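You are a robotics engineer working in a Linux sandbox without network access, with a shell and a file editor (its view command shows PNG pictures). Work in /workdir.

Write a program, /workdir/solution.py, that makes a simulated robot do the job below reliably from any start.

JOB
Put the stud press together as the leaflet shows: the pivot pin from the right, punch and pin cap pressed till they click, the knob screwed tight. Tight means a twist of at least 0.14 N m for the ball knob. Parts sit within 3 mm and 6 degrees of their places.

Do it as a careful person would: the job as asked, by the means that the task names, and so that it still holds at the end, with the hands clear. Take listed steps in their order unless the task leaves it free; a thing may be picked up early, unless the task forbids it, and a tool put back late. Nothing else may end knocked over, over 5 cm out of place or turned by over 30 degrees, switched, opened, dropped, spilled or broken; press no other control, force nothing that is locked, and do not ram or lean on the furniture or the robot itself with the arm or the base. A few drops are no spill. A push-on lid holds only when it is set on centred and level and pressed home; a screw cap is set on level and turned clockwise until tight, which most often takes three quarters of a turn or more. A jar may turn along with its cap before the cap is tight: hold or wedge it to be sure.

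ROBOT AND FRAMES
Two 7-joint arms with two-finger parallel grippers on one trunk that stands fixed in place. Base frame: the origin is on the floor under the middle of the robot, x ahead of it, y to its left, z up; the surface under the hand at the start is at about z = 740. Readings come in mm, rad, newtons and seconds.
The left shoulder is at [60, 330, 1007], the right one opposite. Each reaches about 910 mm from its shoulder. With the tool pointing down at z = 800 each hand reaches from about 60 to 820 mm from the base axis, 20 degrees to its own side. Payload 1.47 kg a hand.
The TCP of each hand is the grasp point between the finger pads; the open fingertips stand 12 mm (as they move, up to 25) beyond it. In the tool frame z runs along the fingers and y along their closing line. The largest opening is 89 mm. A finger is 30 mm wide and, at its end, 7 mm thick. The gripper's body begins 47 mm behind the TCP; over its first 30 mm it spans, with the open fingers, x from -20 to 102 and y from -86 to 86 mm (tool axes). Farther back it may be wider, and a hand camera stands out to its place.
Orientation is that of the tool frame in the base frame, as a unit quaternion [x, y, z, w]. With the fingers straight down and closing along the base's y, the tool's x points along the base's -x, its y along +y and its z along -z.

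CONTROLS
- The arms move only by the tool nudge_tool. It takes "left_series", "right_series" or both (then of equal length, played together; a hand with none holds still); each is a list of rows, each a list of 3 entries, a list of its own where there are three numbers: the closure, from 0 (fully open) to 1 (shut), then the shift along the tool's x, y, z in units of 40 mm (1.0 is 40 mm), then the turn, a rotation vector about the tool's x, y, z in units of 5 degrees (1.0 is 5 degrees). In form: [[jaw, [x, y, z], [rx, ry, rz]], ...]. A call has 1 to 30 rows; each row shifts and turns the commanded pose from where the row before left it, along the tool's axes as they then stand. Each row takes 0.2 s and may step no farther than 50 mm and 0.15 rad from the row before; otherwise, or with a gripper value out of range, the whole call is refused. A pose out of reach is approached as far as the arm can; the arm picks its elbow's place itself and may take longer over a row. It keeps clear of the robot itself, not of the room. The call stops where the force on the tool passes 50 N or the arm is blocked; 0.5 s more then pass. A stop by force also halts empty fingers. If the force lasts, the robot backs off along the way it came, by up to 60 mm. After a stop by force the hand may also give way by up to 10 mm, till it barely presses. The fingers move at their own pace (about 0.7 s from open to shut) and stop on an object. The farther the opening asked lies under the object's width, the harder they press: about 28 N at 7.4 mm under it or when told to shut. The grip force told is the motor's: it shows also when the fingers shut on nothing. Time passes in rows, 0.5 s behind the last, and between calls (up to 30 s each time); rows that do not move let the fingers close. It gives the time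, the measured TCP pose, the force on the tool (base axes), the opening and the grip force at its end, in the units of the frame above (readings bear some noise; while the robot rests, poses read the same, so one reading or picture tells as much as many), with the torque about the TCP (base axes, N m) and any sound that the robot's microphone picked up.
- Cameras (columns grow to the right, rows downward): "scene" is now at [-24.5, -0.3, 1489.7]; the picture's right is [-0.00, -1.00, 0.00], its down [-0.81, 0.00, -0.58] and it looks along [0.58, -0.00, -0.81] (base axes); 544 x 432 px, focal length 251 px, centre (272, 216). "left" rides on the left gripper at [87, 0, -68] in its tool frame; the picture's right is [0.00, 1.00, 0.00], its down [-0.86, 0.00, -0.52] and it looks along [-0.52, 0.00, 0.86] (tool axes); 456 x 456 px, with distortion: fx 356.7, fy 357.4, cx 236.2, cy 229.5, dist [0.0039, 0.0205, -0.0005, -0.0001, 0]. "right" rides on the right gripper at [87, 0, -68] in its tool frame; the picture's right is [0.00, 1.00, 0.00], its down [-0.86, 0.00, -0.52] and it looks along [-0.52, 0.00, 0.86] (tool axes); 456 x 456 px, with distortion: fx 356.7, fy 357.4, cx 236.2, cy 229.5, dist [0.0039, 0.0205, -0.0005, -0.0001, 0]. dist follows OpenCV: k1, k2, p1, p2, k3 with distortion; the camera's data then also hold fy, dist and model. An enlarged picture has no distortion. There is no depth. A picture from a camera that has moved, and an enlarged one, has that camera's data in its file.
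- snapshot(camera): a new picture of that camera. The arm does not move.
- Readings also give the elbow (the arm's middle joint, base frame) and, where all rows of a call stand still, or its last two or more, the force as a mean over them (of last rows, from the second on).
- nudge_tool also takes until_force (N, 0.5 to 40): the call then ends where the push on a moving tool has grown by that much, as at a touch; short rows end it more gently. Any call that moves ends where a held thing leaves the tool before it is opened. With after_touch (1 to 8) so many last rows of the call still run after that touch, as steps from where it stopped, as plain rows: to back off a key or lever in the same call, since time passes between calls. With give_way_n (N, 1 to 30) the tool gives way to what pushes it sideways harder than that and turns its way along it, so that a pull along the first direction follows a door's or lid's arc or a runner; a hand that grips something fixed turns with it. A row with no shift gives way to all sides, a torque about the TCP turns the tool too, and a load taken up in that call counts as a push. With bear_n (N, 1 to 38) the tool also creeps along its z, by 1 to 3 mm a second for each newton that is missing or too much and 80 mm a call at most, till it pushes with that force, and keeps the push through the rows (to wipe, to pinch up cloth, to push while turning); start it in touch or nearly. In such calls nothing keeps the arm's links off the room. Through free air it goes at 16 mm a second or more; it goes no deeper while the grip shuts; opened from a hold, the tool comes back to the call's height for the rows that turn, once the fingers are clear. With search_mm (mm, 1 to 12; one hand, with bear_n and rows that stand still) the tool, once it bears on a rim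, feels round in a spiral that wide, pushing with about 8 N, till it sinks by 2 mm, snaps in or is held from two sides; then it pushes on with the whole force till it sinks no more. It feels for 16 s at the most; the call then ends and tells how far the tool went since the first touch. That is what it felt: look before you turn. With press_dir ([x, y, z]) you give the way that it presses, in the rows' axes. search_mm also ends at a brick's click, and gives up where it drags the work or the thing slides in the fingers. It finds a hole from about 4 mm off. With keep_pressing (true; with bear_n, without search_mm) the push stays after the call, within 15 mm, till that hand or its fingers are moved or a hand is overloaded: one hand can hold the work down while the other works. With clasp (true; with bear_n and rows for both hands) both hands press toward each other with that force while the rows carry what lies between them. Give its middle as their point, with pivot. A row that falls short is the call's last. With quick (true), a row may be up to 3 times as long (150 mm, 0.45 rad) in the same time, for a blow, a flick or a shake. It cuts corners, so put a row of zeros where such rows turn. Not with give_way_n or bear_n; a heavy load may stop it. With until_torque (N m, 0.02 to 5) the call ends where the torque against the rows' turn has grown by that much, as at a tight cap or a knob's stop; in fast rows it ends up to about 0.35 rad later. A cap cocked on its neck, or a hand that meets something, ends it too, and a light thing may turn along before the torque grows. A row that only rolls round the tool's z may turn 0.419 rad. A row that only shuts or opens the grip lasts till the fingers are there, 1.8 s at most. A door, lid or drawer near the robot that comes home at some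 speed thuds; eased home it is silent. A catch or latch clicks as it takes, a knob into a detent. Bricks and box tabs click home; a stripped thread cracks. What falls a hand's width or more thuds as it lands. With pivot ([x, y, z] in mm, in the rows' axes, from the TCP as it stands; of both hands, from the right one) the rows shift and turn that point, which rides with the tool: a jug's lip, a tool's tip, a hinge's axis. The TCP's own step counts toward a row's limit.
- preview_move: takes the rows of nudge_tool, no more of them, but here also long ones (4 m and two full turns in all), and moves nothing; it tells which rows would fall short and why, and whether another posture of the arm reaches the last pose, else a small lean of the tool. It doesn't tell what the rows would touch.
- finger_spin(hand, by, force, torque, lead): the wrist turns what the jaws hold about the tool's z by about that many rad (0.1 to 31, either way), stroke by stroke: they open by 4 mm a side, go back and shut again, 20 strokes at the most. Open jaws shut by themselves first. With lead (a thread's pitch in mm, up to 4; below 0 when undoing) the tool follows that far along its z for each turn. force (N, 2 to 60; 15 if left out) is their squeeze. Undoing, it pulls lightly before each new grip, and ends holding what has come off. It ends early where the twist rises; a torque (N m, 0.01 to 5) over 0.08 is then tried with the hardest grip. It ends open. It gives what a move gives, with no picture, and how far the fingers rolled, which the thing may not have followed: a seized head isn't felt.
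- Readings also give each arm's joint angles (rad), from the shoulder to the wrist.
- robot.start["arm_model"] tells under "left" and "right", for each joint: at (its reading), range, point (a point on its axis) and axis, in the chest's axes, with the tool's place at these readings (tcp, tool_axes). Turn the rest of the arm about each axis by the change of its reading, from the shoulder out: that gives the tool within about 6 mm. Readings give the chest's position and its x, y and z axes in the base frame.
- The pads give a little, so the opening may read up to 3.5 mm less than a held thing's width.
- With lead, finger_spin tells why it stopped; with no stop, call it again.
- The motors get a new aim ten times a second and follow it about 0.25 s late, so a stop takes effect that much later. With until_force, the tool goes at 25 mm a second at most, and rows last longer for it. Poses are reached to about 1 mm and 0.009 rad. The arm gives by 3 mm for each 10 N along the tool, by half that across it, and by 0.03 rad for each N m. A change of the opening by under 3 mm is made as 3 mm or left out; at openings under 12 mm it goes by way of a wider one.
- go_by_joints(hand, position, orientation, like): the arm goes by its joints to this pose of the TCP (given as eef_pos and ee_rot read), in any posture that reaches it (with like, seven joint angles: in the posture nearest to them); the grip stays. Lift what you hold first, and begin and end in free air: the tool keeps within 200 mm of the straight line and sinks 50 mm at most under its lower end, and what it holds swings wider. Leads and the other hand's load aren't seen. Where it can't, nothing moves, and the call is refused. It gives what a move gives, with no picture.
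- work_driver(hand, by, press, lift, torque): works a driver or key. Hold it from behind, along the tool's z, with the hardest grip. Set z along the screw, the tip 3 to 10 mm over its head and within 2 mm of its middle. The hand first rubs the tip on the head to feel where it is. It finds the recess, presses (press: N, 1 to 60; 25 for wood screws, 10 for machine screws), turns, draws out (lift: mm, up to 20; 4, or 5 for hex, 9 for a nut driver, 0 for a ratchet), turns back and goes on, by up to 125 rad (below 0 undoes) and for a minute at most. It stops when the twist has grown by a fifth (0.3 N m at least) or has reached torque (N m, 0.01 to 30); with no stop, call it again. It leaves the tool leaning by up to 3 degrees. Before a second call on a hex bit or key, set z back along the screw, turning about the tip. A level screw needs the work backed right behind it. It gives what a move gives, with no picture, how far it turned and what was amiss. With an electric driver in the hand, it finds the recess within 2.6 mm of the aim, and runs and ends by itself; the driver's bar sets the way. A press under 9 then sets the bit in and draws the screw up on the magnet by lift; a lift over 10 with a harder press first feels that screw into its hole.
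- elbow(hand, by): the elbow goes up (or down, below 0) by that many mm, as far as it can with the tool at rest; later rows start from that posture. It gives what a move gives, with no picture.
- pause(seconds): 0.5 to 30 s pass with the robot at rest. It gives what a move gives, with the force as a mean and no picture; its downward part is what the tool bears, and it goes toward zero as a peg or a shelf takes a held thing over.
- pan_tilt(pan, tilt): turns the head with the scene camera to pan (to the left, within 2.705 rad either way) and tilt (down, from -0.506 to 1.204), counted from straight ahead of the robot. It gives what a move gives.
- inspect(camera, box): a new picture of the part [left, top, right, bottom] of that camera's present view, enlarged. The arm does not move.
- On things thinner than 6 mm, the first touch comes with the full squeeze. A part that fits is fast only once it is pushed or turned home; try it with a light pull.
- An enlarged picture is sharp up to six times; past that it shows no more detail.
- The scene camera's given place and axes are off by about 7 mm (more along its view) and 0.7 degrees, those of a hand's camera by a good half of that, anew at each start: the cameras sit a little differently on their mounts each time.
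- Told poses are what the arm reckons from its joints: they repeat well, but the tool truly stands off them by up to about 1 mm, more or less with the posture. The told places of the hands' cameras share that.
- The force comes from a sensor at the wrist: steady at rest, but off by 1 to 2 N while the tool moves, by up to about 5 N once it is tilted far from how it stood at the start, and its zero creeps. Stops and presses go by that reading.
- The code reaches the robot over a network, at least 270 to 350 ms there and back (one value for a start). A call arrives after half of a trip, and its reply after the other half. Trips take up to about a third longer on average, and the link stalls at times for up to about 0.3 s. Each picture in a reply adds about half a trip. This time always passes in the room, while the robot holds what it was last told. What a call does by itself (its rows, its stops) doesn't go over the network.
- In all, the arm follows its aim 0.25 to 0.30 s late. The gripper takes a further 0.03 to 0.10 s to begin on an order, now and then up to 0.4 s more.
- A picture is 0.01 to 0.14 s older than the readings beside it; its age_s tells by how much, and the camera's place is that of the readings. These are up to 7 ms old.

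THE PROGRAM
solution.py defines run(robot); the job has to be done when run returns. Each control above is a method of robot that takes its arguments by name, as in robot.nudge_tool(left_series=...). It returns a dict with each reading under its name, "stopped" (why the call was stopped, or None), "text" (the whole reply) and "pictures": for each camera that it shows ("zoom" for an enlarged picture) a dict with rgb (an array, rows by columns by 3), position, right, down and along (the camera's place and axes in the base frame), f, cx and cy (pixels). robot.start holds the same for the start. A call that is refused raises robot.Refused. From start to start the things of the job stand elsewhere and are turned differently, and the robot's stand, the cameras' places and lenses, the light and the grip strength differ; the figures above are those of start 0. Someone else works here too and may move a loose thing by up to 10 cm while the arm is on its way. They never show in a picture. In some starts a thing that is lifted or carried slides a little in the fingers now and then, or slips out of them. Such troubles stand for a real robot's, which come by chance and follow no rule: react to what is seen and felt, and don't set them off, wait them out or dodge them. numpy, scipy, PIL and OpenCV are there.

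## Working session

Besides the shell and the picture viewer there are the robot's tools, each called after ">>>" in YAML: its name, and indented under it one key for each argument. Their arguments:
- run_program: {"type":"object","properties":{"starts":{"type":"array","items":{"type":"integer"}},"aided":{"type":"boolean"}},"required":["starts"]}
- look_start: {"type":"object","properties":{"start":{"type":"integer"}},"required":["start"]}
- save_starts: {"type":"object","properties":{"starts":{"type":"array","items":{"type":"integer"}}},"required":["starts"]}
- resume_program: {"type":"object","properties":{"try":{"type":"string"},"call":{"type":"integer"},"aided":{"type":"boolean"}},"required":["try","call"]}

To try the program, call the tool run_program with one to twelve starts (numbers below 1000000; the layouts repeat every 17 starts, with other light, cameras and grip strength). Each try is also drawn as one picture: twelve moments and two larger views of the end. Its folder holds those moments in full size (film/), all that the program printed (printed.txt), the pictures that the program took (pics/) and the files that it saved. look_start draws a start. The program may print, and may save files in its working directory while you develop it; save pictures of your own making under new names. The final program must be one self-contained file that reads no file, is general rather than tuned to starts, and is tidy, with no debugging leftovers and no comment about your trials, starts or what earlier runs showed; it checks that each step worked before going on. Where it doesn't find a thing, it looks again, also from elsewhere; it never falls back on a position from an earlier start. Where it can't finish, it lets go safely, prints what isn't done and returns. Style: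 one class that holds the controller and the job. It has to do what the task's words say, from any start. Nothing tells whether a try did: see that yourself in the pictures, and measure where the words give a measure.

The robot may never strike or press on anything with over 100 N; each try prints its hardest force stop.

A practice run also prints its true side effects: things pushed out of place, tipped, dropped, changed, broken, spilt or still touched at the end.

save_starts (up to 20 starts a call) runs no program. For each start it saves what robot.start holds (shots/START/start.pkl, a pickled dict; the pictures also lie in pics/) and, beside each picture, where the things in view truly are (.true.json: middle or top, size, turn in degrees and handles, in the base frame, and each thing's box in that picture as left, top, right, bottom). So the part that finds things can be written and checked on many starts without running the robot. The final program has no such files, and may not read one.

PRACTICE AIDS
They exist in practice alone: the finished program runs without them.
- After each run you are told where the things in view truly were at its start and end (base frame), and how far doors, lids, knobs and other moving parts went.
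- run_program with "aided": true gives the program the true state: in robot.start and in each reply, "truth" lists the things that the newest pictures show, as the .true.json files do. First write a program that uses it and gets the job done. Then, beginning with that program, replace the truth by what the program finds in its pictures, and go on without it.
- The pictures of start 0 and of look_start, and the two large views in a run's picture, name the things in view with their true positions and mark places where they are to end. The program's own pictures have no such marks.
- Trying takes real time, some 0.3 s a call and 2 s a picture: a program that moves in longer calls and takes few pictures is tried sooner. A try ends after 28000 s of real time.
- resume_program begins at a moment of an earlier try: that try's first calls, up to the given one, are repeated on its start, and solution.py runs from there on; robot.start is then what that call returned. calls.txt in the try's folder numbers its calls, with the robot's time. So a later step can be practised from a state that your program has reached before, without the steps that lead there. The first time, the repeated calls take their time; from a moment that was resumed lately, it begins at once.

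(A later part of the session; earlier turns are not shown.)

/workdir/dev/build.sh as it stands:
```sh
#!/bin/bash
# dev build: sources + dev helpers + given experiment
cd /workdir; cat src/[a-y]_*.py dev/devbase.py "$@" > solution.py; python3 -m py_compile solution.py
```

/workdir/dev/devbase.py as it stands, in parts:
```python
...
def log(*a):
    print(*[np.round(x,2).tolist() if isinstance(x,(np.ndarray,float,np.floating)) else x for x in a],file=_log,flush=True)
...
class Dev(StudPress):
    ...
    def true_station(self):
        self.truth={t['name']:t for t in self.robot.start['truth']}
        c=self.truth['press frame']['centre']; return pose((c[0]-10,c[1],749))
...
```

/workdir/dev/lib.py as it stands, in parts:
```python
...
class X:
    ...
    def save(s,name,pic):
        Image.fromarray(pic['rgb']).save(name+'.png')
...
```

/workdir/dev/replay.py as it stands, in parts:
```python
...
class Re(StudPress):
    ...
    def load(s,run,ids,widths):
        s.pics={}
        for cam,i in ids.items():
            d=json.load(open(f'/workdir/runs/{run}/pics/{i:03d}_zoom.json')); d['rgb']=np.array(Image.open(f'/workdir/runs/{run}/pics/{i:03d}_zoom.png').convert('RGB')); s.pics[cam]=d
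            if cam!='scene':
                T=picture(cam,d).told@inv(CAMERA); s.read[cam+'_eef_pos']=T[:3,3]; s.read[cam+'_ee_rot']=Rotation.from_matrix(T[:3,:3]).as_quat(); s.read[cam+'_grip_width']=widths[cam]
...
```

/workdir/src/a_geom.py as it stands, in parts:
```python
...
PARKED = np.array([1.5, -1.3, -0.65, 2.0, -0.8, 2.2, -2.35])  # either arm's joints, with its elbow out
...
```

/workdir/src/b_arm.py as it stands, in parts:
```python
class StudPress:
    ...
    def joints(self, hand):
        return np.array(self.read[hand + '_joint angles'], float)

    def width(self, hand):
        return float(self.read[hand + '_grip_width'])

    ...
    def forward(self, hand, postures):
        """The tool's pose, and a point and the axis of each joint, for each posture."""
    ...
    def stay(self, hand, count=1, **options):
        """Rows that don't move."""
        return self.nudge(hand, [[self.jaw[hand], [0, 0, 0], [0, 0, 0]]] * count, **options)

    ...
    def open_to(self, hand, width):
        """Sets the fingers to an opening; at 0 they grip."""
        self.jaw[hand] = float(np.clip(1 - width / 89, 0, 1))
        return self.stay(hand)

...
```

>>> run_program:
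  starts: [1008,1009,1010,1011,1012]

```text
start 1008: the program ran to its end; ended at 1076 s after 555 calls; force stops 0; side effects: none; picture: runs/054_start1008/film.png
truly, at the start (base frame, mm): cup die middle [500.0, -135.0, 791.0], turned -90.0 degrees; return spring middle [617.0, 296.0, 762.0], turned -26.0 degrees; press ram middle [406.0, 234.0, 797.0], turned -177.0 degrees; press lever middle [630.0, -67.0, 765.0], turned -106.0 degrees; pivot pin middle [610.0, -135.0, 777.0], turned 90.0 degrees; stud punch middle [555.0, -135.0, 792.0], turned -90.0 degrees; pin cap middle [507.0, 214.0, 756.0], turned 178.0 degrees; ball knob middle [419.0, 161.0, 768.0], turned -39.0 degrees; yellow t-shirt middle [460.0, -327.0, 766.0], its own corners (two of the hem, then the upper outer ends) [[516.0, -282.0, 760.0], [514.0, -314.0, 745.0], [457.0, -299.0, 745.0], [514.0, -431.0, 745.0]], the middle of its top edge [426.0, -343.0, 748.0], 23% lying open; press frame middle [530.0, 60.0, 857.0], turned -90.0 degrees; shirt tray middle [570.0, -335.0, 760.0], turned -90.0 degrees; press board middle [525.0, 60.0, 765.0], turned -90.0 degrees; red t-shirt middle [685.0, -327.0, 767.0], its own corners (two of the hem, then the upper outer ends) [[775.0, -308.0, 746.0], [704.0, -249.0, 759.0], [630.0, -240.0, 755.0], [721.0, -429.0, 745.0]], the middle of its top edge [578.0, -295.0, 758.0], 24% lying open
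truly, at the end (base frame, mm): return spring middle [521.0, 59.0, 920.0], turned -58.0 degrees; press ram middle [521.0, 59.0, 895.0], turned 44.0 degrees; press lever middle [475.0, 59.0, 958.0], turned -90.0 degrees; pivot pin middle [558.0, 58.0, 954.0], turned 0.0 degrees; stud punch middle [521.0, 59.0, 845.0], turned 106.0 degrees; pin cap middle [558.0, 82.0, 954.0], turned -180.0 degrees; ball knob middle [393.0, 58.0, 980.0], turned -70.0 degrees; yellow t-shirt middle [460.0, -327.0, 766.0], its own corners (two of the hem, then the upper outer ends) [[516.0, -282.0, 760.0], [514.0, -314.0, 745.0], [457.0, -299.0, 745.0], [514.0, -431.0, 745.0]], the middle of its top edge [426.0, -343.0, 748.0], 23% lying open; folded teal t-shirt middle [535.0, 436.0, 770.0], turned -89.0 degrees; folded teal t-shirt middle [541.0, 442.0, 750.0], turned -91.0 degrees; shirt tray middle [570.0, -335.0, 760.0], turned -90.0 degrees
truly, parts that move: brown mailer left inner wall turns from 90 (shut) to 0 (open) degrees: 0 at the start, 0 to 0 on the way, 0 at the end
At the lever: the pin slipped out.
The knob stands a twist of 0.23 N m.
The stud press is put together.

start 1009: the program ran to its end; ended at 1035 s after 531 calls; force stops 0; side effects: none; picture: runs/054_start1009/film.png
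truly, at the start (base frame, mm): cup die middle [450.0, -235.0, 791.0], turned -90.0 degrees; return spring middle [383.0, 151.0, 762.0], turned -77.0 degrees; press ram middle [570.0, 56.0, 797.0], turned 127.0 degrees; press lever middle [477.0, -155.0, 765.0], turned -90.0 degrees; pivot pin middle [560.0, -235.0, 777.0], turned 90.0 degrees; stud punch middle [505.0, -235.0, 792.0], turned -90.0 degrees; pin cap middle [440.0, 188.0, 756.0], turned 152.0 degrees; ball knob middle [465.0, 120.0, 768.0], turned 110.0 degrees; press frame middle [480.0, -40.0, 857.0], turned -90.0 degrees; folded teal t-shirt middle [485.0, 336.0, 770.0], turned -89.0 degrees; press board middle [475.0, -40.0, 765.0], turned -90.0 degrees; folded teal t-shirt middle [491.0, 342.0, 750.0], turned -91.0 degrees; yellow t-shirt middle [410.0, -427.0, 766.0], its own corners (two of the hem, then the upper outer ends) [[466.0, -382.0, 760.0], [464.0, -414.0, 745.0], [407.0, -399.0, 745.0], [464.0, -531.0, 745.0]], the middle of its top edge [376.0, -443.0, 748.0], 23% lying open; shirt tray middle [520.0, -435.0, 760.0], turned -90.0 degrees; red t-shirt middle [636.0, -427.0, 767.0], its own corners (two of the hem, then the upper outer ends) [[725.0, -408.0, 746.0], [654.0, -349.0, 759.0], [580.0, -340.0, 755.0], [671.0, -529.0, 745.0]], the middle of its top edge [528.0, -395.0, 758.0], 24% lying open
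truly, at the end (base frame, mm): return spring middle [471.0, -42.0, 920.0], turned -102.0 degrees; press ram middle [471.0, -42.0, 895.0], turned 68.0 degrees; press lever middle [425.0, -42.0, 958.0], turned -89.0 degrees; pin cap middle [508.0, -18.0, 954.0], turned -179.0 degrees; ball knob middle [343.0, -44.0, 980.0], turned 88.0 degrees; yellow t-shirt middle [410.0, -427.0, 766.0], its own corners (two of the hem, then the upper outer ends) [[466.0, -382.0, 760.0], [464.0, -414.0, 745.0], [407.0, -399.0, 745.0], [464.0, -531.0, 745.0]], the middle of its top edge [376.0, -443.0, 748.0], 23% lying open; folded teal t-shirt middle [485.0, 336.0, 770.0], turned -89.0 degrees; folded teal t-shirt middle [491.0, 342.0, 750.0], turned -91.0 degrees; shirt tray middle [520.0, -435.0, 760.0], turned -90.0 degrees
At the spring: the spring is no longer where it was.
The knob stands a twist of 0.24 N m.
The stud press is put together.

start 1010: the program ran to its end; ended at 942 s after 476 calls; force stops 0; side effects: none; picture: runs/054_start1010/film.png
truly, at the start (base frame, mm): cup die middle [500.0, -185.0, 791.0], turned -90.0 degrees; return spring middle [555.0, 217.0, 762.0], turned 111.0 degrees; press ram middle [653.0, 240.0, 797.0], turned -101.0 degrees; press lever middle [527.0, -105.0, 765.0], turned -90.0 degrees; pivot pin middle [610.0, -185.0, 777.0], turned 90.0 degrees; stud punch middle [555.0, -185.0, 792.0], turned -90.0 degrees; pin cap middle [389.0, 232.0, 756.0], turned 138.0 degrees; ball knob middle [483.0, 167.0, 768.0], turned -109.0 degrees; press frame middle [530.0, 10.0, 857.0], turned -90.0 degrees; press board middle [525.0, 10.0, 765.0], turned -90.0 degrees; yellow t-shirt middle [460.0, -377.0,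 766.0], its own corners (two of the hem, then the upper outer ends) [[516.0, -332.0, 760.0], [514.0, -364.0, 745.0], [457.0, -349.0, 745.0], [514.0, -481.0, 745.0]], the middle of its top edge [426.0, -393.0, 748.0], 23% lying open; shirt tray middle [570.0, -385.0, 760.0], turned -90.0 degrees; red t-shirt middle [686.0, -377.0, 767.0], its own corners (two of the hem, then the upper outer ends) [[775.0, -358.0, 746.0], [704.0, -299.0, 759.0], [630.0, -290.0, 755.0], [721.0, -479.0, 745.0]], the middle of its top edge [578.0, -345.0, 758.0], 24% lying open; folded teal t-shirt middle [535.0, 386.0, 770.0], turned -89.0 degrees
truly, at the end (base frame, mm): return spring middle [521.0, 7.0, 920.0], turned 83.0 degrees; press ram middle [521.0, 7.0, 895.0], turned -32.0 degrees; press lever middle [476.0, 8.0, 958.0], turned -90.0 degrees; pivot pin middle [559.0, 6.0, 954.0], turned 1.0 degrees; pin cap middle [559.0, 30.0, 954.0], turned 1.0 degrees; ball knob middle [394.0, 8.0, 980.0], turned -150.0 degrees; yellow t-shirt middle [460.0, -377.0, 766.0], its own corners (two of the hem, then the upper outer ends) [[516.0, -332.0, 760.0], [514.0, -364.0, 745.0], [457.0, -349.0, 745.0], [514.0, -481.0, 745.0]], the middle of its top edge [426.0, -393.0, 748.0], 23% lying open; folded teal t-shirt middle [535.0, 386.0, 770.0], turned -89.0 degrees; folded teal t-shirt middle [541.0, 392.0, 750.0], turned -91.0 degrees; shirt tray middle [570.0, -385.0, 760.0], turned -90.0 degrees
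The knob stands a twist of 0.24 N m.
The stud press is put together.

start 1011: the program ran to its end; ended at 973 s after 493 calls; force stops 0; side effects: none; picture: runs/054_start1011/film.png
truly, at the start (base frame, mm): cup die middle [400.0, -185.0, 791.0], turned -90.0 degrees; return spring middle [534.0, 112.0, 762.0], turned -76.0 degrees; press ram middle [233.0, 60.0, 751.0], turned 114.0 degrees; press lever middle [346.0, -120.0, 765.0], turned -99.0 degrees; pivot pin middle [510.0, -185.0, 777.0], turned 90.0 degrees; stud punch middle [455.0, -185.0, 792.0], turned -90.0 degrees; pin cap middle [434.0, 246.0, 756.0], turned 65.0 degrees; ball knob middle [313.0, 158.0, 768.0], turned 165.0 degrees; press frame middle [430.0, 10.0, 857.0], turned -90.0 degrees; press board middle [425.0, 10.0, 765.0], turned -90.0 degrees; yellow t-shirt middle [360.0, -377.0, 766.0], its own corners (two of the hem, then the upper outer ends) [[416.0, -332.0, 760.0], [414.0, -364.0, 745.0], [357.0, -349.0, 745.0], [414.0, -481.0, 745.0]], the middle of its top edge [326.0, -393.0, 748.0], 23% lying open; folded teal t-shirt middle [435.0, 386.0, 770.0], turned -89.0 degrees; shirt tray middle [470.0, -385.0, 760.0], turned -90.0 degrees; stud press leaflet middle [734.0, 284.0, 873.0], turned -106.0 degrees; red t-shirt middle [586.0, -377.0, 767.0], its own corners (two of the hem, then the upper outer ends) [[675.0, -358.0, 746.0], [604.0, -299.0, 759.0], [530.0, -290.0, 755.0], [621.0, -479.0, 745.0]], the middle of its top edge [478.0, -345.0, 758.0], 24% lying open; folded teal t-shirt middle [441.0, 392.0, 750.0], turned -91.0 degrees
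truly, at the end (base frame, mm): return spring middle [421.0, 7.0, 920.0], turned 166.0 degrees; press lever middle [375.0, 7.0, 958.0], turned -90.0 degrees; pin cap middle [458.0, 30.0, 954.0], turned -179.0 degrees; ball knob middle [293.0, 6.0, 980.0], turned 155.0 degrees; yellow t-shirt middle [360.0, -377.0, 766.0], its own corners (two of the hem, then the upper outer ends) [[416.0, -332.0, 760.0], [414.0, -364.0, 745.0], [357.0, -349.0, 745.0], [414.0, -481.0, 745.0]], the middle of its top edge [326.0, -393.0, 748.0], 23% lying open; folded teal t-shirt middle [435.0, 386.0, 770.0], turned -89.0 degrees; folded teal t-shirt middle [441.0, 392.0, 750.0], turned -91.0 degrees; shirt tray middle [470.0, -385.0, 760.0], turned -90.0 degrees; address label middle [533.0, -635.0, 815.0], turned -90.0 degrees; red t-shirt middle [586.0, -377.0, 767.0], its own corners (two of the hem, then the upper outer ends) [[675.0, -358.0, 746.0], [604.0, -299.0, 759.0], [530.0, -290.0, 755.0], [621.0, -479.0, 745.0]], the middle of its top edge [478.0, -345.0, 758.0], 24% lying open
truly, parts that move: brown mailer left inner wall turns from 90 (shut) to 0 (open) degrees: 0 at the start, 0 to 0 on the way, 0 at the end; brown mailer left wall top turns from 90 (shut) to 0 (open) degrees: 0 at the start, 0 to 0 on the way, 0 at the end; brown mailer left front ear turns from 90 (shut) to 0 (open) degrees: -0 at the start, -0 to -0 on the way, -0 at the end; brown mailer left outer wall turns from 90 (shut) to 0 (open) degrees: -0 at the start, -0 to -0 on the way, -0 at the end; brown mailer left back ear turns from 90 (shut) to 0 (open) degrees: 0 at the start, 0 to 0 on the way, 0 at the end; brown mailer front wall turns from 90 (shut) to 0 (open) degrees: 0 at the start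, 0 to 0 on the way, 0 at the end
At the lever: the press is no longer where it was.
The knob stands a twist of 0.27 N m.
The stud press is put together.

start 1012: the program ran to its end; ended at 1035 s after 495 calls; force stops 0; side effects: none; picture: runs/054_start1012/film.png
truly, at the start (base frame, mm): cup die middle [400.0, -135.0, 791.0], turned -90.0 degrees; return spring middle [309.0, 245.0, 762.0], turned -35.0 degrees; press ram middle [612.0, 200.0, 782.0], turned 156.0 degrees; press lever middle [427.0, -55.0, 765.0], turned -90.0 degrees; pivot pin middle [510.0, -135.0, 777.0], turned 90.0 degrees; stud punch middle [455.0, -135.0, 792.0], turned -90.0 degrees; pin cap middle [373.0, 218.0, 756.0], turned 91.0 degrees; ball knob middle [296.0, 159.0, 768.0], turned 26.0 degrees; press frame middle [430.0, 60.0, 857.0], turned -90.0 degrees; yellow t-shirt middle [360.0, -327.0, 766.0], its own corners (two of the hem, then the upper outer ends) [[416.0, -282.0, 760.0], [414.0, -314.0, 745.0], [357.0, -299.0, 745.0], [414.0, -431.0, 745.0]], the middle of its top edge [326.0, -343.0, 748.0], 23% lying open; press board middle [425.0, 60.0, 765.0], turned -90.0 degrees; folded teal t-shirt middle [435.0, 436.0, 770.0], turned -89.0 degrees; shirt tray middle [470.0, -335.0, 760.0], turned -90.0 degrees; folded teal t-shirt middle [441.0, 442.0, 750.0], turned -91.0 degrees
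truly, at the end (base frame, mm): return spring middle [420.0, 59.0, 920.0], turned -95.0 degrees; press ram middle [420.0, 59.0, 895.0], turned 91.0 degrees; press lever middle [374.0, 59.0, 958.0], turned -90.0 degrees; pin cap middle [458.0, 82.0, 954.0], turned -180.0 degrees; ball knob middle [292.0, 59.0, 980.0], turned 46.0 degrees; folded teal t-shirt middle [435.0, 436.0, 770.0], turned -89.0 degrees; yellow t-shirt middle [360.0, -327.0, 766.0], its own corners (two of the hem, then the upper outer ends) [[416.0, -282.0, 760.0], [414.0, -314.0, 745.0], [357.0, -299.0, 745.0], [414.0, -431.0, 745.0]], the middle of its top edge [326.0, -343.0, 748.0], 23% lying open; folded teal t-shirt middle [441.0, 442.0, 750.0], turned -91.0 degrees; address label middle [533.0, -585.0, 815.0], turned -90.0 degrees; shirt tray middle [470.0, -335.0, 760.0], turned -90.0 degrees; brown mailer left inner wall middle [365.0, -631.0, 741.0], turned to 0.0 degrees (shut 90.0, open 0.0); red t-shirt middle [585.0, -327.0, 767.0], its own corners (two of the hem, then the upper outer ends) [[675.0, -308.0, 746.0], [604.0, -249.0, 759.0], [530.0, -240.0, 755.0], [621.0, -429.0, 745.0]], the middle of its top edge [478.0, -295.0, 758.0], 24% lying open; label feeder middle [576.0, -585.0, 777.0], turned -90.0 degrees
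truly, parts that move: brown mailer left inner wall turns from 90 (shut) to 0 (open) degrees: 0 at the start, 0 to 0 on the way, 0 at the end
The knob stands a twist of 0.26 N m.
The stud press is put together.
```

```bash
cd /workdir; cat > dev/endpics.py <<'EOF'
# endpics.py run-prefix : per start, the scene picture of the press before the knob, and the last three pictures
import glob,os,sys,json
from PIL import Image, ImageDraw
rows=[]
for d in sorted(glob.glob(f'/workdir/runs/{sys.argv[1]}_start*')):
    pics=sorted(glob.glob(d+'/pics/*_zoom.png'),key=lambda f:int(os.path.basename(f).split('_')[0]))
    J=[json.load(open(p[:-4]+'.json')) for p in pics]
    import numpy as np
    # hand pictures that look at the throat of the press from the side
    scene=[p for p,j in zip(pics,J) if j['position'][2]>1400 and 700<j['f']<1100]
    n=len(pics); side=[p for p,j in list(zip(pics,J))[int(n*0.45):] if j['position'][2]<1000 and abs(j['along'][2])<0.6]
    sel=[scene[-1]]+side[:1]+pics[-3:]
    ims=[Image.open(p).convert('RGB') for p in sel]; ims=[i.resize((int(i.width*250/i.height),250)) for i in ims]
    R=Image.new('RGB',(1400,250)); x=0
    for i in ims: R.paste(i,(x,0)); x+=i.width
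    ImageDraw.Draw(R).text((3,3),d[-9:],fill=(255,0,0)); rows.append(R)
W=Image.new('RGB',(1400,250*len(rows)))
for k,r in enumerate(rows): W.paste(r,(0,250*k))
W.save('/tmp/m.png')
EOF
python dev/endpics.py 054
```

```text
(no output)
```

View /tmp/m.png

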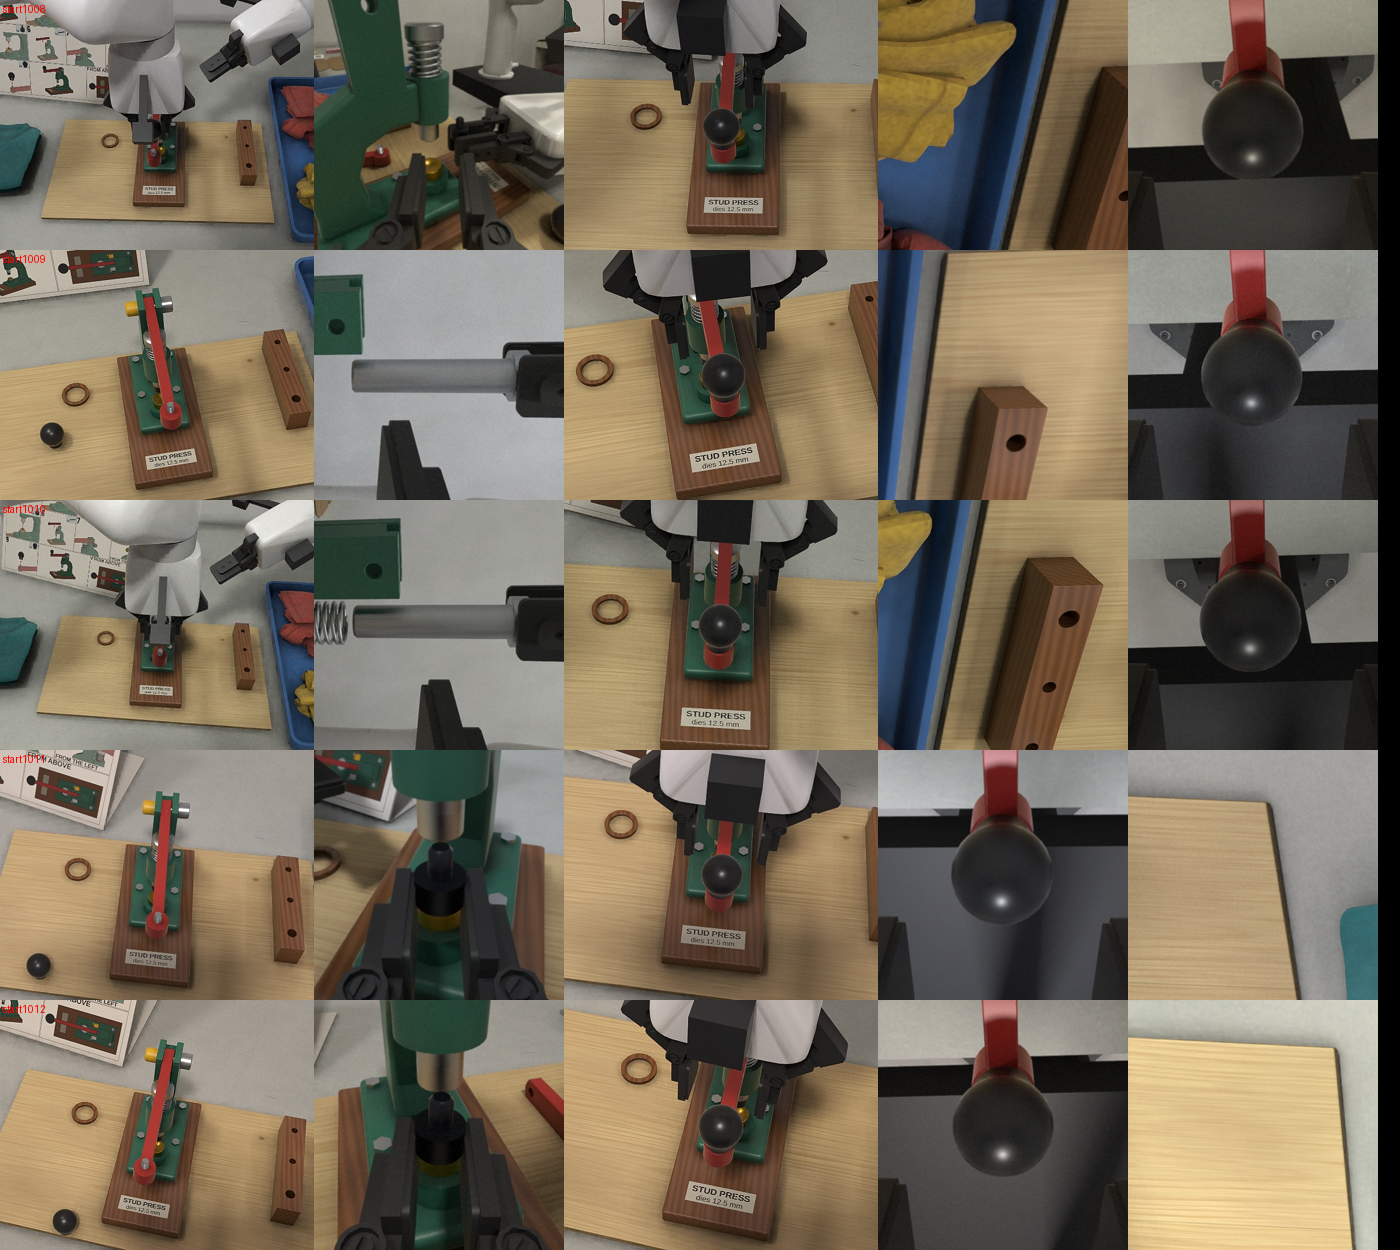

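>>> run_program:
  starts: [1013,1014,1015,1016,1017]

```text
start 1013: the program ran to its end; ended at 1125 s after 545 calls; force stops 0; side effects: none; picture: runs/055_start1013/film.png
truly, at the start (base frame, mm): cup die middle [450.0, -185.0, 791.0], turned -90.0 degrees; return spring middle [502.0, 187.0, 762.0], turned 178.0 degrees; press ram middle [385.0, 115.0, 797.0], turned 103.0 degrees; press lever middle [477.0, -105.0, 765.0], turned -90.0 degrees; pivot pin middle [560.0, -185.0, 777.0], turned 90.0 degrees; stud punch middle [505.0, -185.0, 792.0], turned -90.0 degrees; pin cap middle [458.0, 190.0, 756.0], turned -12.0 degrees; ball knob middle [468.0, 122.0, 768.0], turned 131.0 degrees; press frame middle [480.0, 10.0, 857.0], turned -90.0 degrees; press board middle [475.0, 10.0, 765.0], turned -90.0 degrees; yellow t-shirt middle [410.0, -377.0, 766.0], its own corners (two of the hem, then the upper outer ends) [[466.0, -332.0, 760.0], [464.0, -364.0, 745.0], [407.0, -349.0, 745.0], [464.0, -481.0, 745.0]], the middle of its top edge [376.0, -393.0, 748.0], 23% lying open; shirt tray middle [520.0, -385.0, 760.0], turned -90.0 degrees; red t-shirt middle [636.0, -377.0, 767.0], its own corners (two of the hem, then the upper outer ends) [[725.0, -358.0, 746.0], [654.0, -299.0, 759.0], [580.0, -290.0, 755.0], [671.0, -479.0, 745.0]], the middle of its top edge [528.0, -345.0, 758.0], 24% lying open; folded teal t-shirt middle [485.0, 386.0, 770.0], turned -89.0 degrees; folded teal t-shirt middle [491.0, 392.0, 750.0], turned -91.0 degrees
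truly, at the end (base frame, mm): return spring middle [469.0, 8.0, 920.0], turned 59.0 degrees; press ram middle [469.0, 8.0, 895.0], turned 43.0 degrees; press lever middle [423.0, 7.0, 958.0], turned -89.0 degrees; pin cap middle [507.0, 31.0, 954.0], turned 1.0 degrees; ball knob middle [341.0, 6.0, 980.0], turned 110.0 degrees; yellow t-shirt middle [410.0, -377.0, 766.0], its own corners (two of the hem, then the upper outer ends) [[466.0, -332.0, 760.0], [464.0, -364.0, 745.0], [407.0, -349.0, 745.0], [464.0, -481.0, 745.0]], the middle of its top edge [376.0, -393.0, 748.0], 23% lying open; folded teal t-shirt middle [485.0, 386.0, 770.0], turned -89.0 degrees; folded teal t-shirt middle [491.0, 392.0, 750.0], turned -91.0 degrees; shirt tray middle [520.0, -385.0, 760.0], turned -90.0 degrees; address label middle [583.0, -635.0, 815.0], turned -90.0 degrees
At the punch: the punch doesn't click.
The knob stands a twist of 0.24 N m.
The stud press is put together.

start 1014: the program ran to its end; ended at 1109 s after 526 calls; force stops 0; side effects: none; picture: runs/055_start1014/film.png
truly, at the start (base frame, mm): cup die middle [450.0, -235.0, 791.0], turned -90.0 degrees; return spring middle [396.0, 107.0, 762.0], turned -112.0 degrees; press ram middle [675.0, 34.0, 752.0], turned 90.0 degrees; press lever middle [477.0, -155.0, 765.0], turned -90.0 degrees; pivot pin middle [560.0, -235.0, 777.0], turned 90.0 degrees; stud punch middle [505.0, -235.0, 792.0], turned -90.0 degrees; pin cap middle [448.0, 197.0, 756.0], turned -180.0 degrees; ball knob middle [342.0, 114.0, 768.0], turned -85.0 degrees; press frame middle [480.0, -40.0, 857.0], turned -90.0 degrees; press board middle [475.0, -40.0, 765.0], turned -90.0 degrees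; yellow t-shirt middle [410.0, -427.0, 766.0], its own corners (two of the hem, then the upper outer ends) [[466.0, -382.0, 760.0], [464.0, -414.0, 745.0], [407.0, -399.0, 745.0], [464.0, -531.0, 745.0]], the middle of its top edge [376.0, -443.0, 748.0], 23% lying open; folded teal t-shirt middle [485.0, 336.0, 770.0], turned -89.0 degrees; shirt tray middle [520.0, -435.0, 760.0], turned -90.0 degrees; folded teal t-shirt middle [491.0, 342.0, 750.0], turned -91.0 degrees
truly, at the end (base frame, mm): return spring middle [471.0, -41.0, 920.0], turned -127.0 degrees; press ram middle [471.0, -42.0, 895.0], turned -146.0 degrees; press lever middle [425.0, -41.0, 958.0], turned -90.0 degrees; pin cap middle [509.0, -19.0, 954.0], turned -180.0 degrees; ball knob middle [343.0, -41.0, 980.0], turned -79.0 degrees; yellow t-shirt middle [410.0, -427.0, 766.0], its own corners (two of the hem, then the upper outer ends) [[466.0, -382.0, 760.0], [464.0, -414.0, 745.0], [407.0, -399.0, 745.0], [464.0, -531.0, 745.0]], the middle of its top edge [376.0, -443.0, 748.0], 23% lying open; folded teal t-shirt middle [485.0, 336.0, 770.0], turned -89.0 degrees; folded teal t-shirt middle [491.0, 342.0, 750.0], turned -91.0 degrees; shirt tray middle [520.0, -435.0, 760.0], turned -90.0 degrees
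The knob stands a twist of 0.25 N m.
The stud press is put together.

start 1015: the program ran to its end; ended at 1008 s after 496 calls; force stops 0; side effects: none; picture: runs/055_start1015/film.png
truly, at the start (base frame, mm): cup die middle [450.0, -235.0, 791.0], turned -90.0 degrees; return spring middle [341.0, 114.0, 762.0], turned -120.0 degrees; press ram middle [263.0, 30.0, 750.0], turned -98.0 degrees; press lever middle [486.0, -152.0, 765.0], turned 92.0 degrees; pivot pin middle [560.0, -235.0, 777.0], turned 90.0 degrees; stud punch middle [505.0, -235.0, 792.0], turned -90.0 degrees; pin cap middle [392.0, 202.0, 756.0], turned 130.0 degrees; ball knob middle [458.0, 113.0, 768.0], turned 95.0 degrees; press frame middle [480.0, -40.0, 857.0], turned -90.0 degrees; press board middle [475.0, -40.0, 765.0], turned -90.0 degrees; yellow t-shirt middle [410.0, -427.0, 766.0], its own corners (two of the hem, then the upper outer ends) [[466.0, -382.0, 760.0], [463.0, -414.0, 745.0], [407.0, -399.0, 745.0], [464.0, -531.0, 745.0]], the middle of its top edge [376.0, -443.0, 748.0], 23% lying open; folded teal t-shirt middle [485.0, 336.0, 770.0], turned -89.0 degrees; folded teal t-shirt middle [491.0, 341.0, 750.0], turned -91.0 degrees
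truly, at the end (base frame, mm): return spring middle [470.0, -40.0, 920.0], turned -119.0 degrees; press ram middle [470.0, -41.0, 895.0], turned -56.0 degrees; press lever middle [425.0, -40.0, 958.0], turned -91.0 degrees; pin cap middle [508.0, -18.0, 954.0], turned 180.0 degrees; ball knob middle [343.0, -39.0, 980.0], turned 72.0 degrees; yellow t-shirt middle [410.0, -427.0, 766.0], its own corners (two of the hem, then the upper outer ends) [[466.0, -382.0, 760.0], [463.0, -414.0, 745.0], [407.0, -399.0, 745.0], [464.0, -531.0, 745.0]], the middle of its top edge [376.0, -443.0, 748.0], 23% lying open; folded teal t-shirt middle [485.0, 336.0, 770.0], turned -89.0 degrees; folded teal t-shirt middle [491.0, 341.0, 750.0], turned -91.0 degrees; shirt tray middle [520.0, -435.0, 760.0], turned -90.0 degrees
The knob stands a twist of 0.21 N m.
The stud press is put together.

start 1016: the program ran to its end; ended at 1176 s after 577 calls; force stops 0; side effects: none; picture: runs/055_start1016/film.png
truly, at the start (base frame, mm): cup die middle [450.0, -235.0, 791.0], turned -90.0 degrees; return spring middle [606.0, 110.0, 762.0], turned 57.0 degrees; press ram middle [373.0, -184.0, 797.0], turned 72.0 degrees; press lever middle [513.0, -167.0, 765.0], turned -100.0 degrees; pivot pin middle [560.0, -235.0, 777.0], turned 90.0 degrees; stud punch middle [505.0, -235.0, 792.0], turned -90.0 degrees; pin cap middle [446.0, 133.0, 756.0], turned 144.0 degrees; ball knob middle [320.0, 114.0, 759.0], turned -110.0 degrees; yellow t-shirt middle [410.0, -427.0, 766.0], its own corners (two of the hem, then the upper outer ends) [[466.0, -382.0, 760.0], [463.0, -414.0, 745.0], [407.0, -399.0, 745.0], [464.0, -531.0, 745.0]], the middle of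 its top edge [376.0, -443.0, 748.0], 23% lying open; shirt tray middle [520.0, -435.0, 760.0], turned -90.0 degrees; press frame middle [480.0, -40.0, 857.0], turned -90.0 degrees; red t-shirt middle [635.0, -428.0, 767.0], its own corners (two of the hem, then the upper outer ends) [[724.0, -408.0, 746.0], [654.0, -349.0, 759.0], [580.0, -340.0, 755.0], [670.0, -529.0, 745.0]], the middle of its top edge [528.0, -395.0, 758.0], 24% lying open; press board middle [475.0, -40.0, 765.0], turned -90.0 degrees; folded teal t-shirt middle [485.0, 336.0, 770.0], turned -89.0 degrees; folded teal t-shirt middle [491.0, 341.0, 750.0], turned -91.0 degrees; address label middle [583.0, -685.0, 815.0], turned -90.0 degrees
truly, at the end (base frame, mm): return spring middle [470.0, -42.0, 920.0], turned 27.0 degrees; press lever middle [425.0, -41.0, 958.0], turned -91.0 degrees; pin cap middle [509.0, -19.0, 954.0], turned 180.0 degrees; ball knob middle [343.0, -40.0, 980.0], turned -102.0 degrees; yellow t-shirt middle [410.0, -427.0, 766.0], its own corners (two of the hem, then the upper outer ends) [[466.0, -382.0, 760.0], [463.0, -414.0, 745.0], [407.0, -399.0, 745.0], [464.0, -531.0, 745.0]], the middle of its top edge [376.0, -443.0, 748.0], 23% lying open; folded teal t-shirt middle [485.0, 336.0, 770.0], turned -89.0 degrees; folded teal t-shirt middle [491.0, 341.0, 750.0], turned -91.0 degrees; shirt tray middle [520.0, -435.0, 760.0], turned -90.0 degrees
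At the lever: the pin slipped out.
The knob stands a twist of 0.24 N m.
The stud press is put together.

start 1017: the program ran to its end; ended at 1072 s after 510 calls; force stops 0; side effects: none; picture: runs/055_start1017/film.png
truly, at the start (base frame, mm): cup die middle [500.0, -235.0, 791.0], turned -90.0 degrees; return spring middle [532.0, 55.0, 762.0], turned -90.0 degrees; press ram middle [680.0, -50.0, 788.0], turned -31.0 degrees; press lever middle [527.0, -155.0, 765.0], turned -90.0 degrees; pivot pin middle [610.0, -235.0, 777.0], turned 90.0 degrees; stud punch middle [555.0, -235.0, 792.0], turned -90.0 degrees; pin cap middle [352.0, 127.0, 747.0], turned 54.0 degrees; ball knob middle [459.0, 92.0, 768.0], turned 16.0 degrees; press frame middle [530.0, -40.0, 857.0], turned -90.0 degrees; yellow t-shirt middle [460.0, -427.0, 766.0], its own corners (two of the hem, then the upper outer ends) [[516.0, -382.0, 760.0], [514.0, -414.0, 745.0], [457.0, -399.0, 745.0], [514.0, -531.0, 745.0]], the middle of its top edge [426.0, -443.0, 748.0], 23% lying open; press board middle [525.0, -40.0, 765.0], turned -90.0 degrees; shirt tray middle [570.0, -435.0, 760.0], turned -90.0 degrees
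truly, at the end (base frame, mm): return spring middle [520.0, -43.0, 920.0], turned -134.0 degrees; press ram middle [520.0, -43.0, 895.0], turned -175.0 degrees; press lever middle [474.0, -44.0, 958.0], turned -89.0 degrees; pivot pin middle [558.0, -43.0, 954.0], turned 1.0 degrees; stud punch middle [520.0, -43.0, 845.0], turned 137.0 degrees; pin cap middle [557.0, -19.0, 954.0], turned -179.0 degrees; ball knob middle [392.0, -45.0, 980.0], turned -5.0 degrees; yellow t-shirt middle [460.0, -427.0, 766.0], its own corners (two of the hem, then the upper outer ends) [[516.0, -382.0, 760.0], [514.0, -414.0, 745.0], [457.0, -399.0, 745.0], [514.0, -531.0, 745.0]], the middle of its top edge [426.0, -443.0, 748.0], 23% lying open; folded teal t-shirt middle [535.0, 336.0, 770.0], turned -89.0 degrees; folded teal t-shirt middle [541.0, 342.0, 750.0], turned -91.0 degrees; shirt tray middle [570.0, -435.0, 760.0], turned -90.0 degrees
The knob stands a twist of 0.24 N m.
The stud press is put together.
```

```bash
cd /workdir; cp solution.py solution_10of10.py; rm -rf src_10of10; cp -r src src_10of10
cat > dev/endpics.py <<'EOF'
# endpics.py run-prefix... : per start the punch check, the press before the knob, and the end
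import glob,os,sys,json
import numpy as np
from PIL import Image, ImageDraw
rows=[]
for d in sorted(sum([glob.glob(f'/workdir/runs/{p}_start*') for p in sys.argv[1:]],[])):
    pics=sorted(glob.glob(d+'/pics/*_zoom.png'),key=lambda f:int(os.path.basename(f).split('_')[0]))
    J=[json.load(open(p[:-4]+'.json')) for p in pics]
    calls=[l.split() for l in open(d+'/calls.txt')]; ins=[int(c[0]) for c in calls if c[3]=='inspect']
    low=[k for k,j in enumerate(J) if j['position'][2]<960 and abs(j['along'][2])<0.8 and abs(j['position'][1])<260 and j['along'][0]>0.5]
    last=max([k for k in low if k<len(J)*0.78] or [0])
    ends=sorted(glob.glob(d+'/film/*.png'))
    F=Image.open(d+'/film.png').convert('RGB'); end=F.crop((240,715,380,855)).resize((230,230),Image.BICUBIC)
    ims=[Image.open(p).convert('RGB').resize((230,230)) for p in (pics[last],)]+[end]
    R=Image.new('RGB',(460,230))
    for k,i in enumerate(ims): R.paste(i,(230*k,0))
    ImageDraw.Draw(R).text((3,3),d[-9:],fill=(255,0,0)); rows.append(R)
W=Image.new('RGB',(460*3,230*((len(rows)+2)//3)))
for k,r in enumerate(rows): W.paste(r,(460*(k%3),230*(k//3)))
W.save('/tmp/m.png')
EOF
python dev/endpics.py 054 055; ls runs/055_start1013/film
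```

```text
00_0s.png
01_37s.png
02_77s.png
03_131s.png
04_188s.png
05_261s.png
06_365s.png
07_506s.png
08_694s.png
09_815s.png
10_960s.png
11_1125s.png
```

View /tmp/m.png

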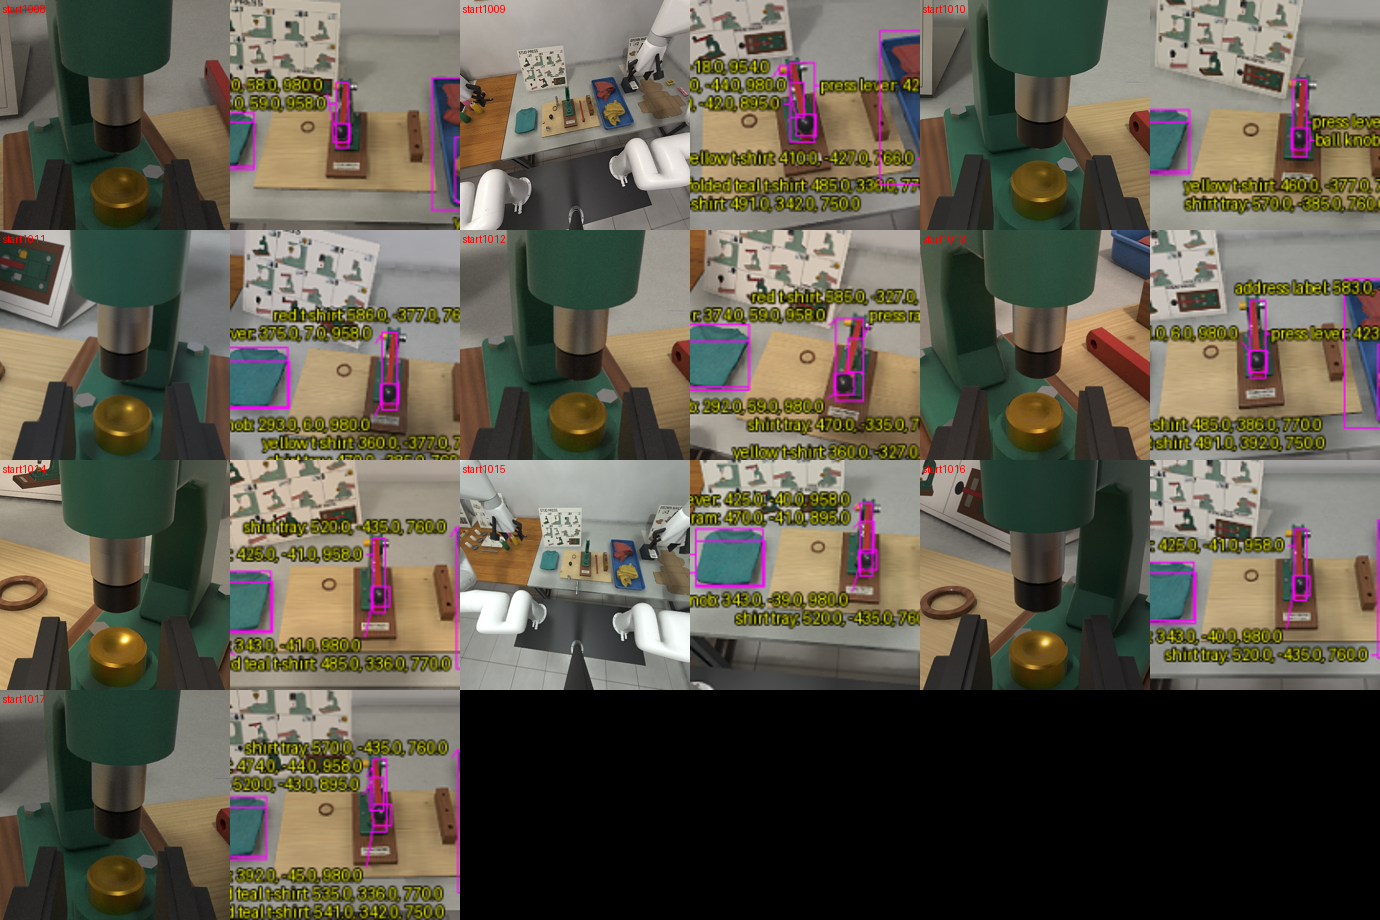

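```bash
cd /workdir; python - <<'EOF'
import glob,os,json
from PIL import Image, ImageDraw
W=Image.new('RGB',(200*7,400))
for r,d in enumerate(['runs/054_start1009','runs/055_start1015']):
    pics=sorted(glob.glob(d+'/pics/*_zoom.png'),key=lambda f:int(os.path.basename(f).split('_')[0]))
    J=[json.load(open(p[:-4]+'.json')) for p in pics]
    low=[k for k,j in enumerate(J) if j['position'][2]<930 and 0.4*len(J)<k<0.8*len(J) and abs(j['along'][2])<0.85]
    for c,k in enumerate(low[-7:]): W.paste(Image.open(pics[k]).convert('RGB').resize((200,200)),(200*c,200*r))
W.save('/tmp/m.png')
EOF
cat dev/e20.py
```

```text
class Drop(Dev):
    """practice: every part is let fall once, early in its first lift"""
    dropped=()
    def pick(self,hand,name,grip,width):
        giver=self.holder(name); super().pick(hand,name,grip,width)
        if giver or name in self.done or name in self.dropped or name=='knob' and norm(self.place(name)[:3,3]-self.goals[name][:3,3])<40: return
        self.dropped+=(name,); h=np.random.default_rng(int(abs(self.robot.start['pictures']['scene']['position'][0])*100)+len(self.dropped)).uniform(12,35)
        self.slide(hand,pose(UP*h)@self.tool(hand),12); self.open_to(hand,width+10); self.held.pop(hand)
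        self.slide(hand,pose(UP*30)@self.tool(hand)); self.open_to(hand,0); log('DROPPED',name,round(h))
        raise RuntimeError(f'the {name} slipped out')
def run(robot):
    s=Drop(robot)
    if 'truth' in robot.start: s.S0=s.true_station()
    s.run()
```

View /tmp/m.png

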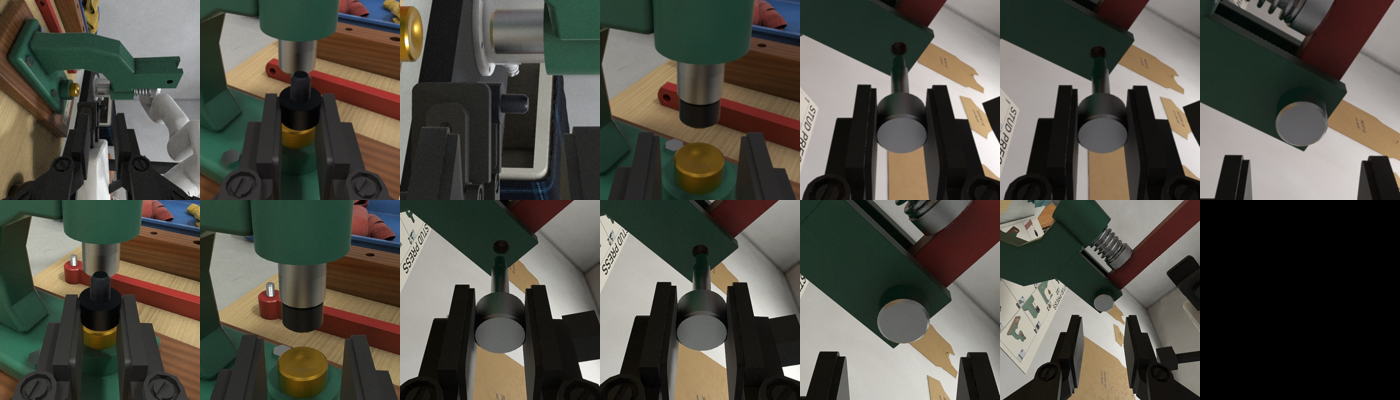

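```bash
cd /workdir; cat > dev/e23.py <<'EOF'
class Drop(Dev):
    """practice: some parts are let fall once on their way, over the board"""
    todo=None
    def swing(self,hand,posture,target=None,splits=3):
        name=self.held.get(hand,[None])[0]
        if name in self.todo and splits==3 and posture is not PARKED:
            q=self.joints(hand); way=np.linspace(q,posture,21); P=(self.forward(hand,way)[0]@self.held[hand][1])[:,:3,3]
            ok=[k for k in range(2,21) if -120<P[k,0]<110 and 75<abs(P[k,1])<(165 if P[k,1]<0 else 215) and P[k,2]<260]
            if ok:
                self.todo.remove(name); k=ok[min(len(ok)-1,int(self.dice.integers(5)))]
                super().swing(hand,way[k]); w=self.width(hand); self.open_to(hand,w+10); self.held.pop(hand)
                log('DROPPED',name,P[k].round()); self.stay(hand,3); self.open_to(hand,0)
                raise RuntimeError(f'the {name} slipped out')
        return super().swing(hand,posture,target,splits)
def run(robot):
    s=Drop(robot); k=int(abs(robot.start['pictures']['scene']['position'][0])*100); s.dice=np.random.default_rng(k)
    s.todo=['pin']+list(s.dice.choice(['die','spring','ram','punch','lever','cap','knob'],2,replace=False,p=np.array([1,1,1,1,2,1,1])/8)); log('TO DROP',s.todo)
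    if 'truth' in robot.start: s.S0=s.true_station()
    s.run()
EOF
dev/build.sh dev/e23.py
```

```text
(no output)
```

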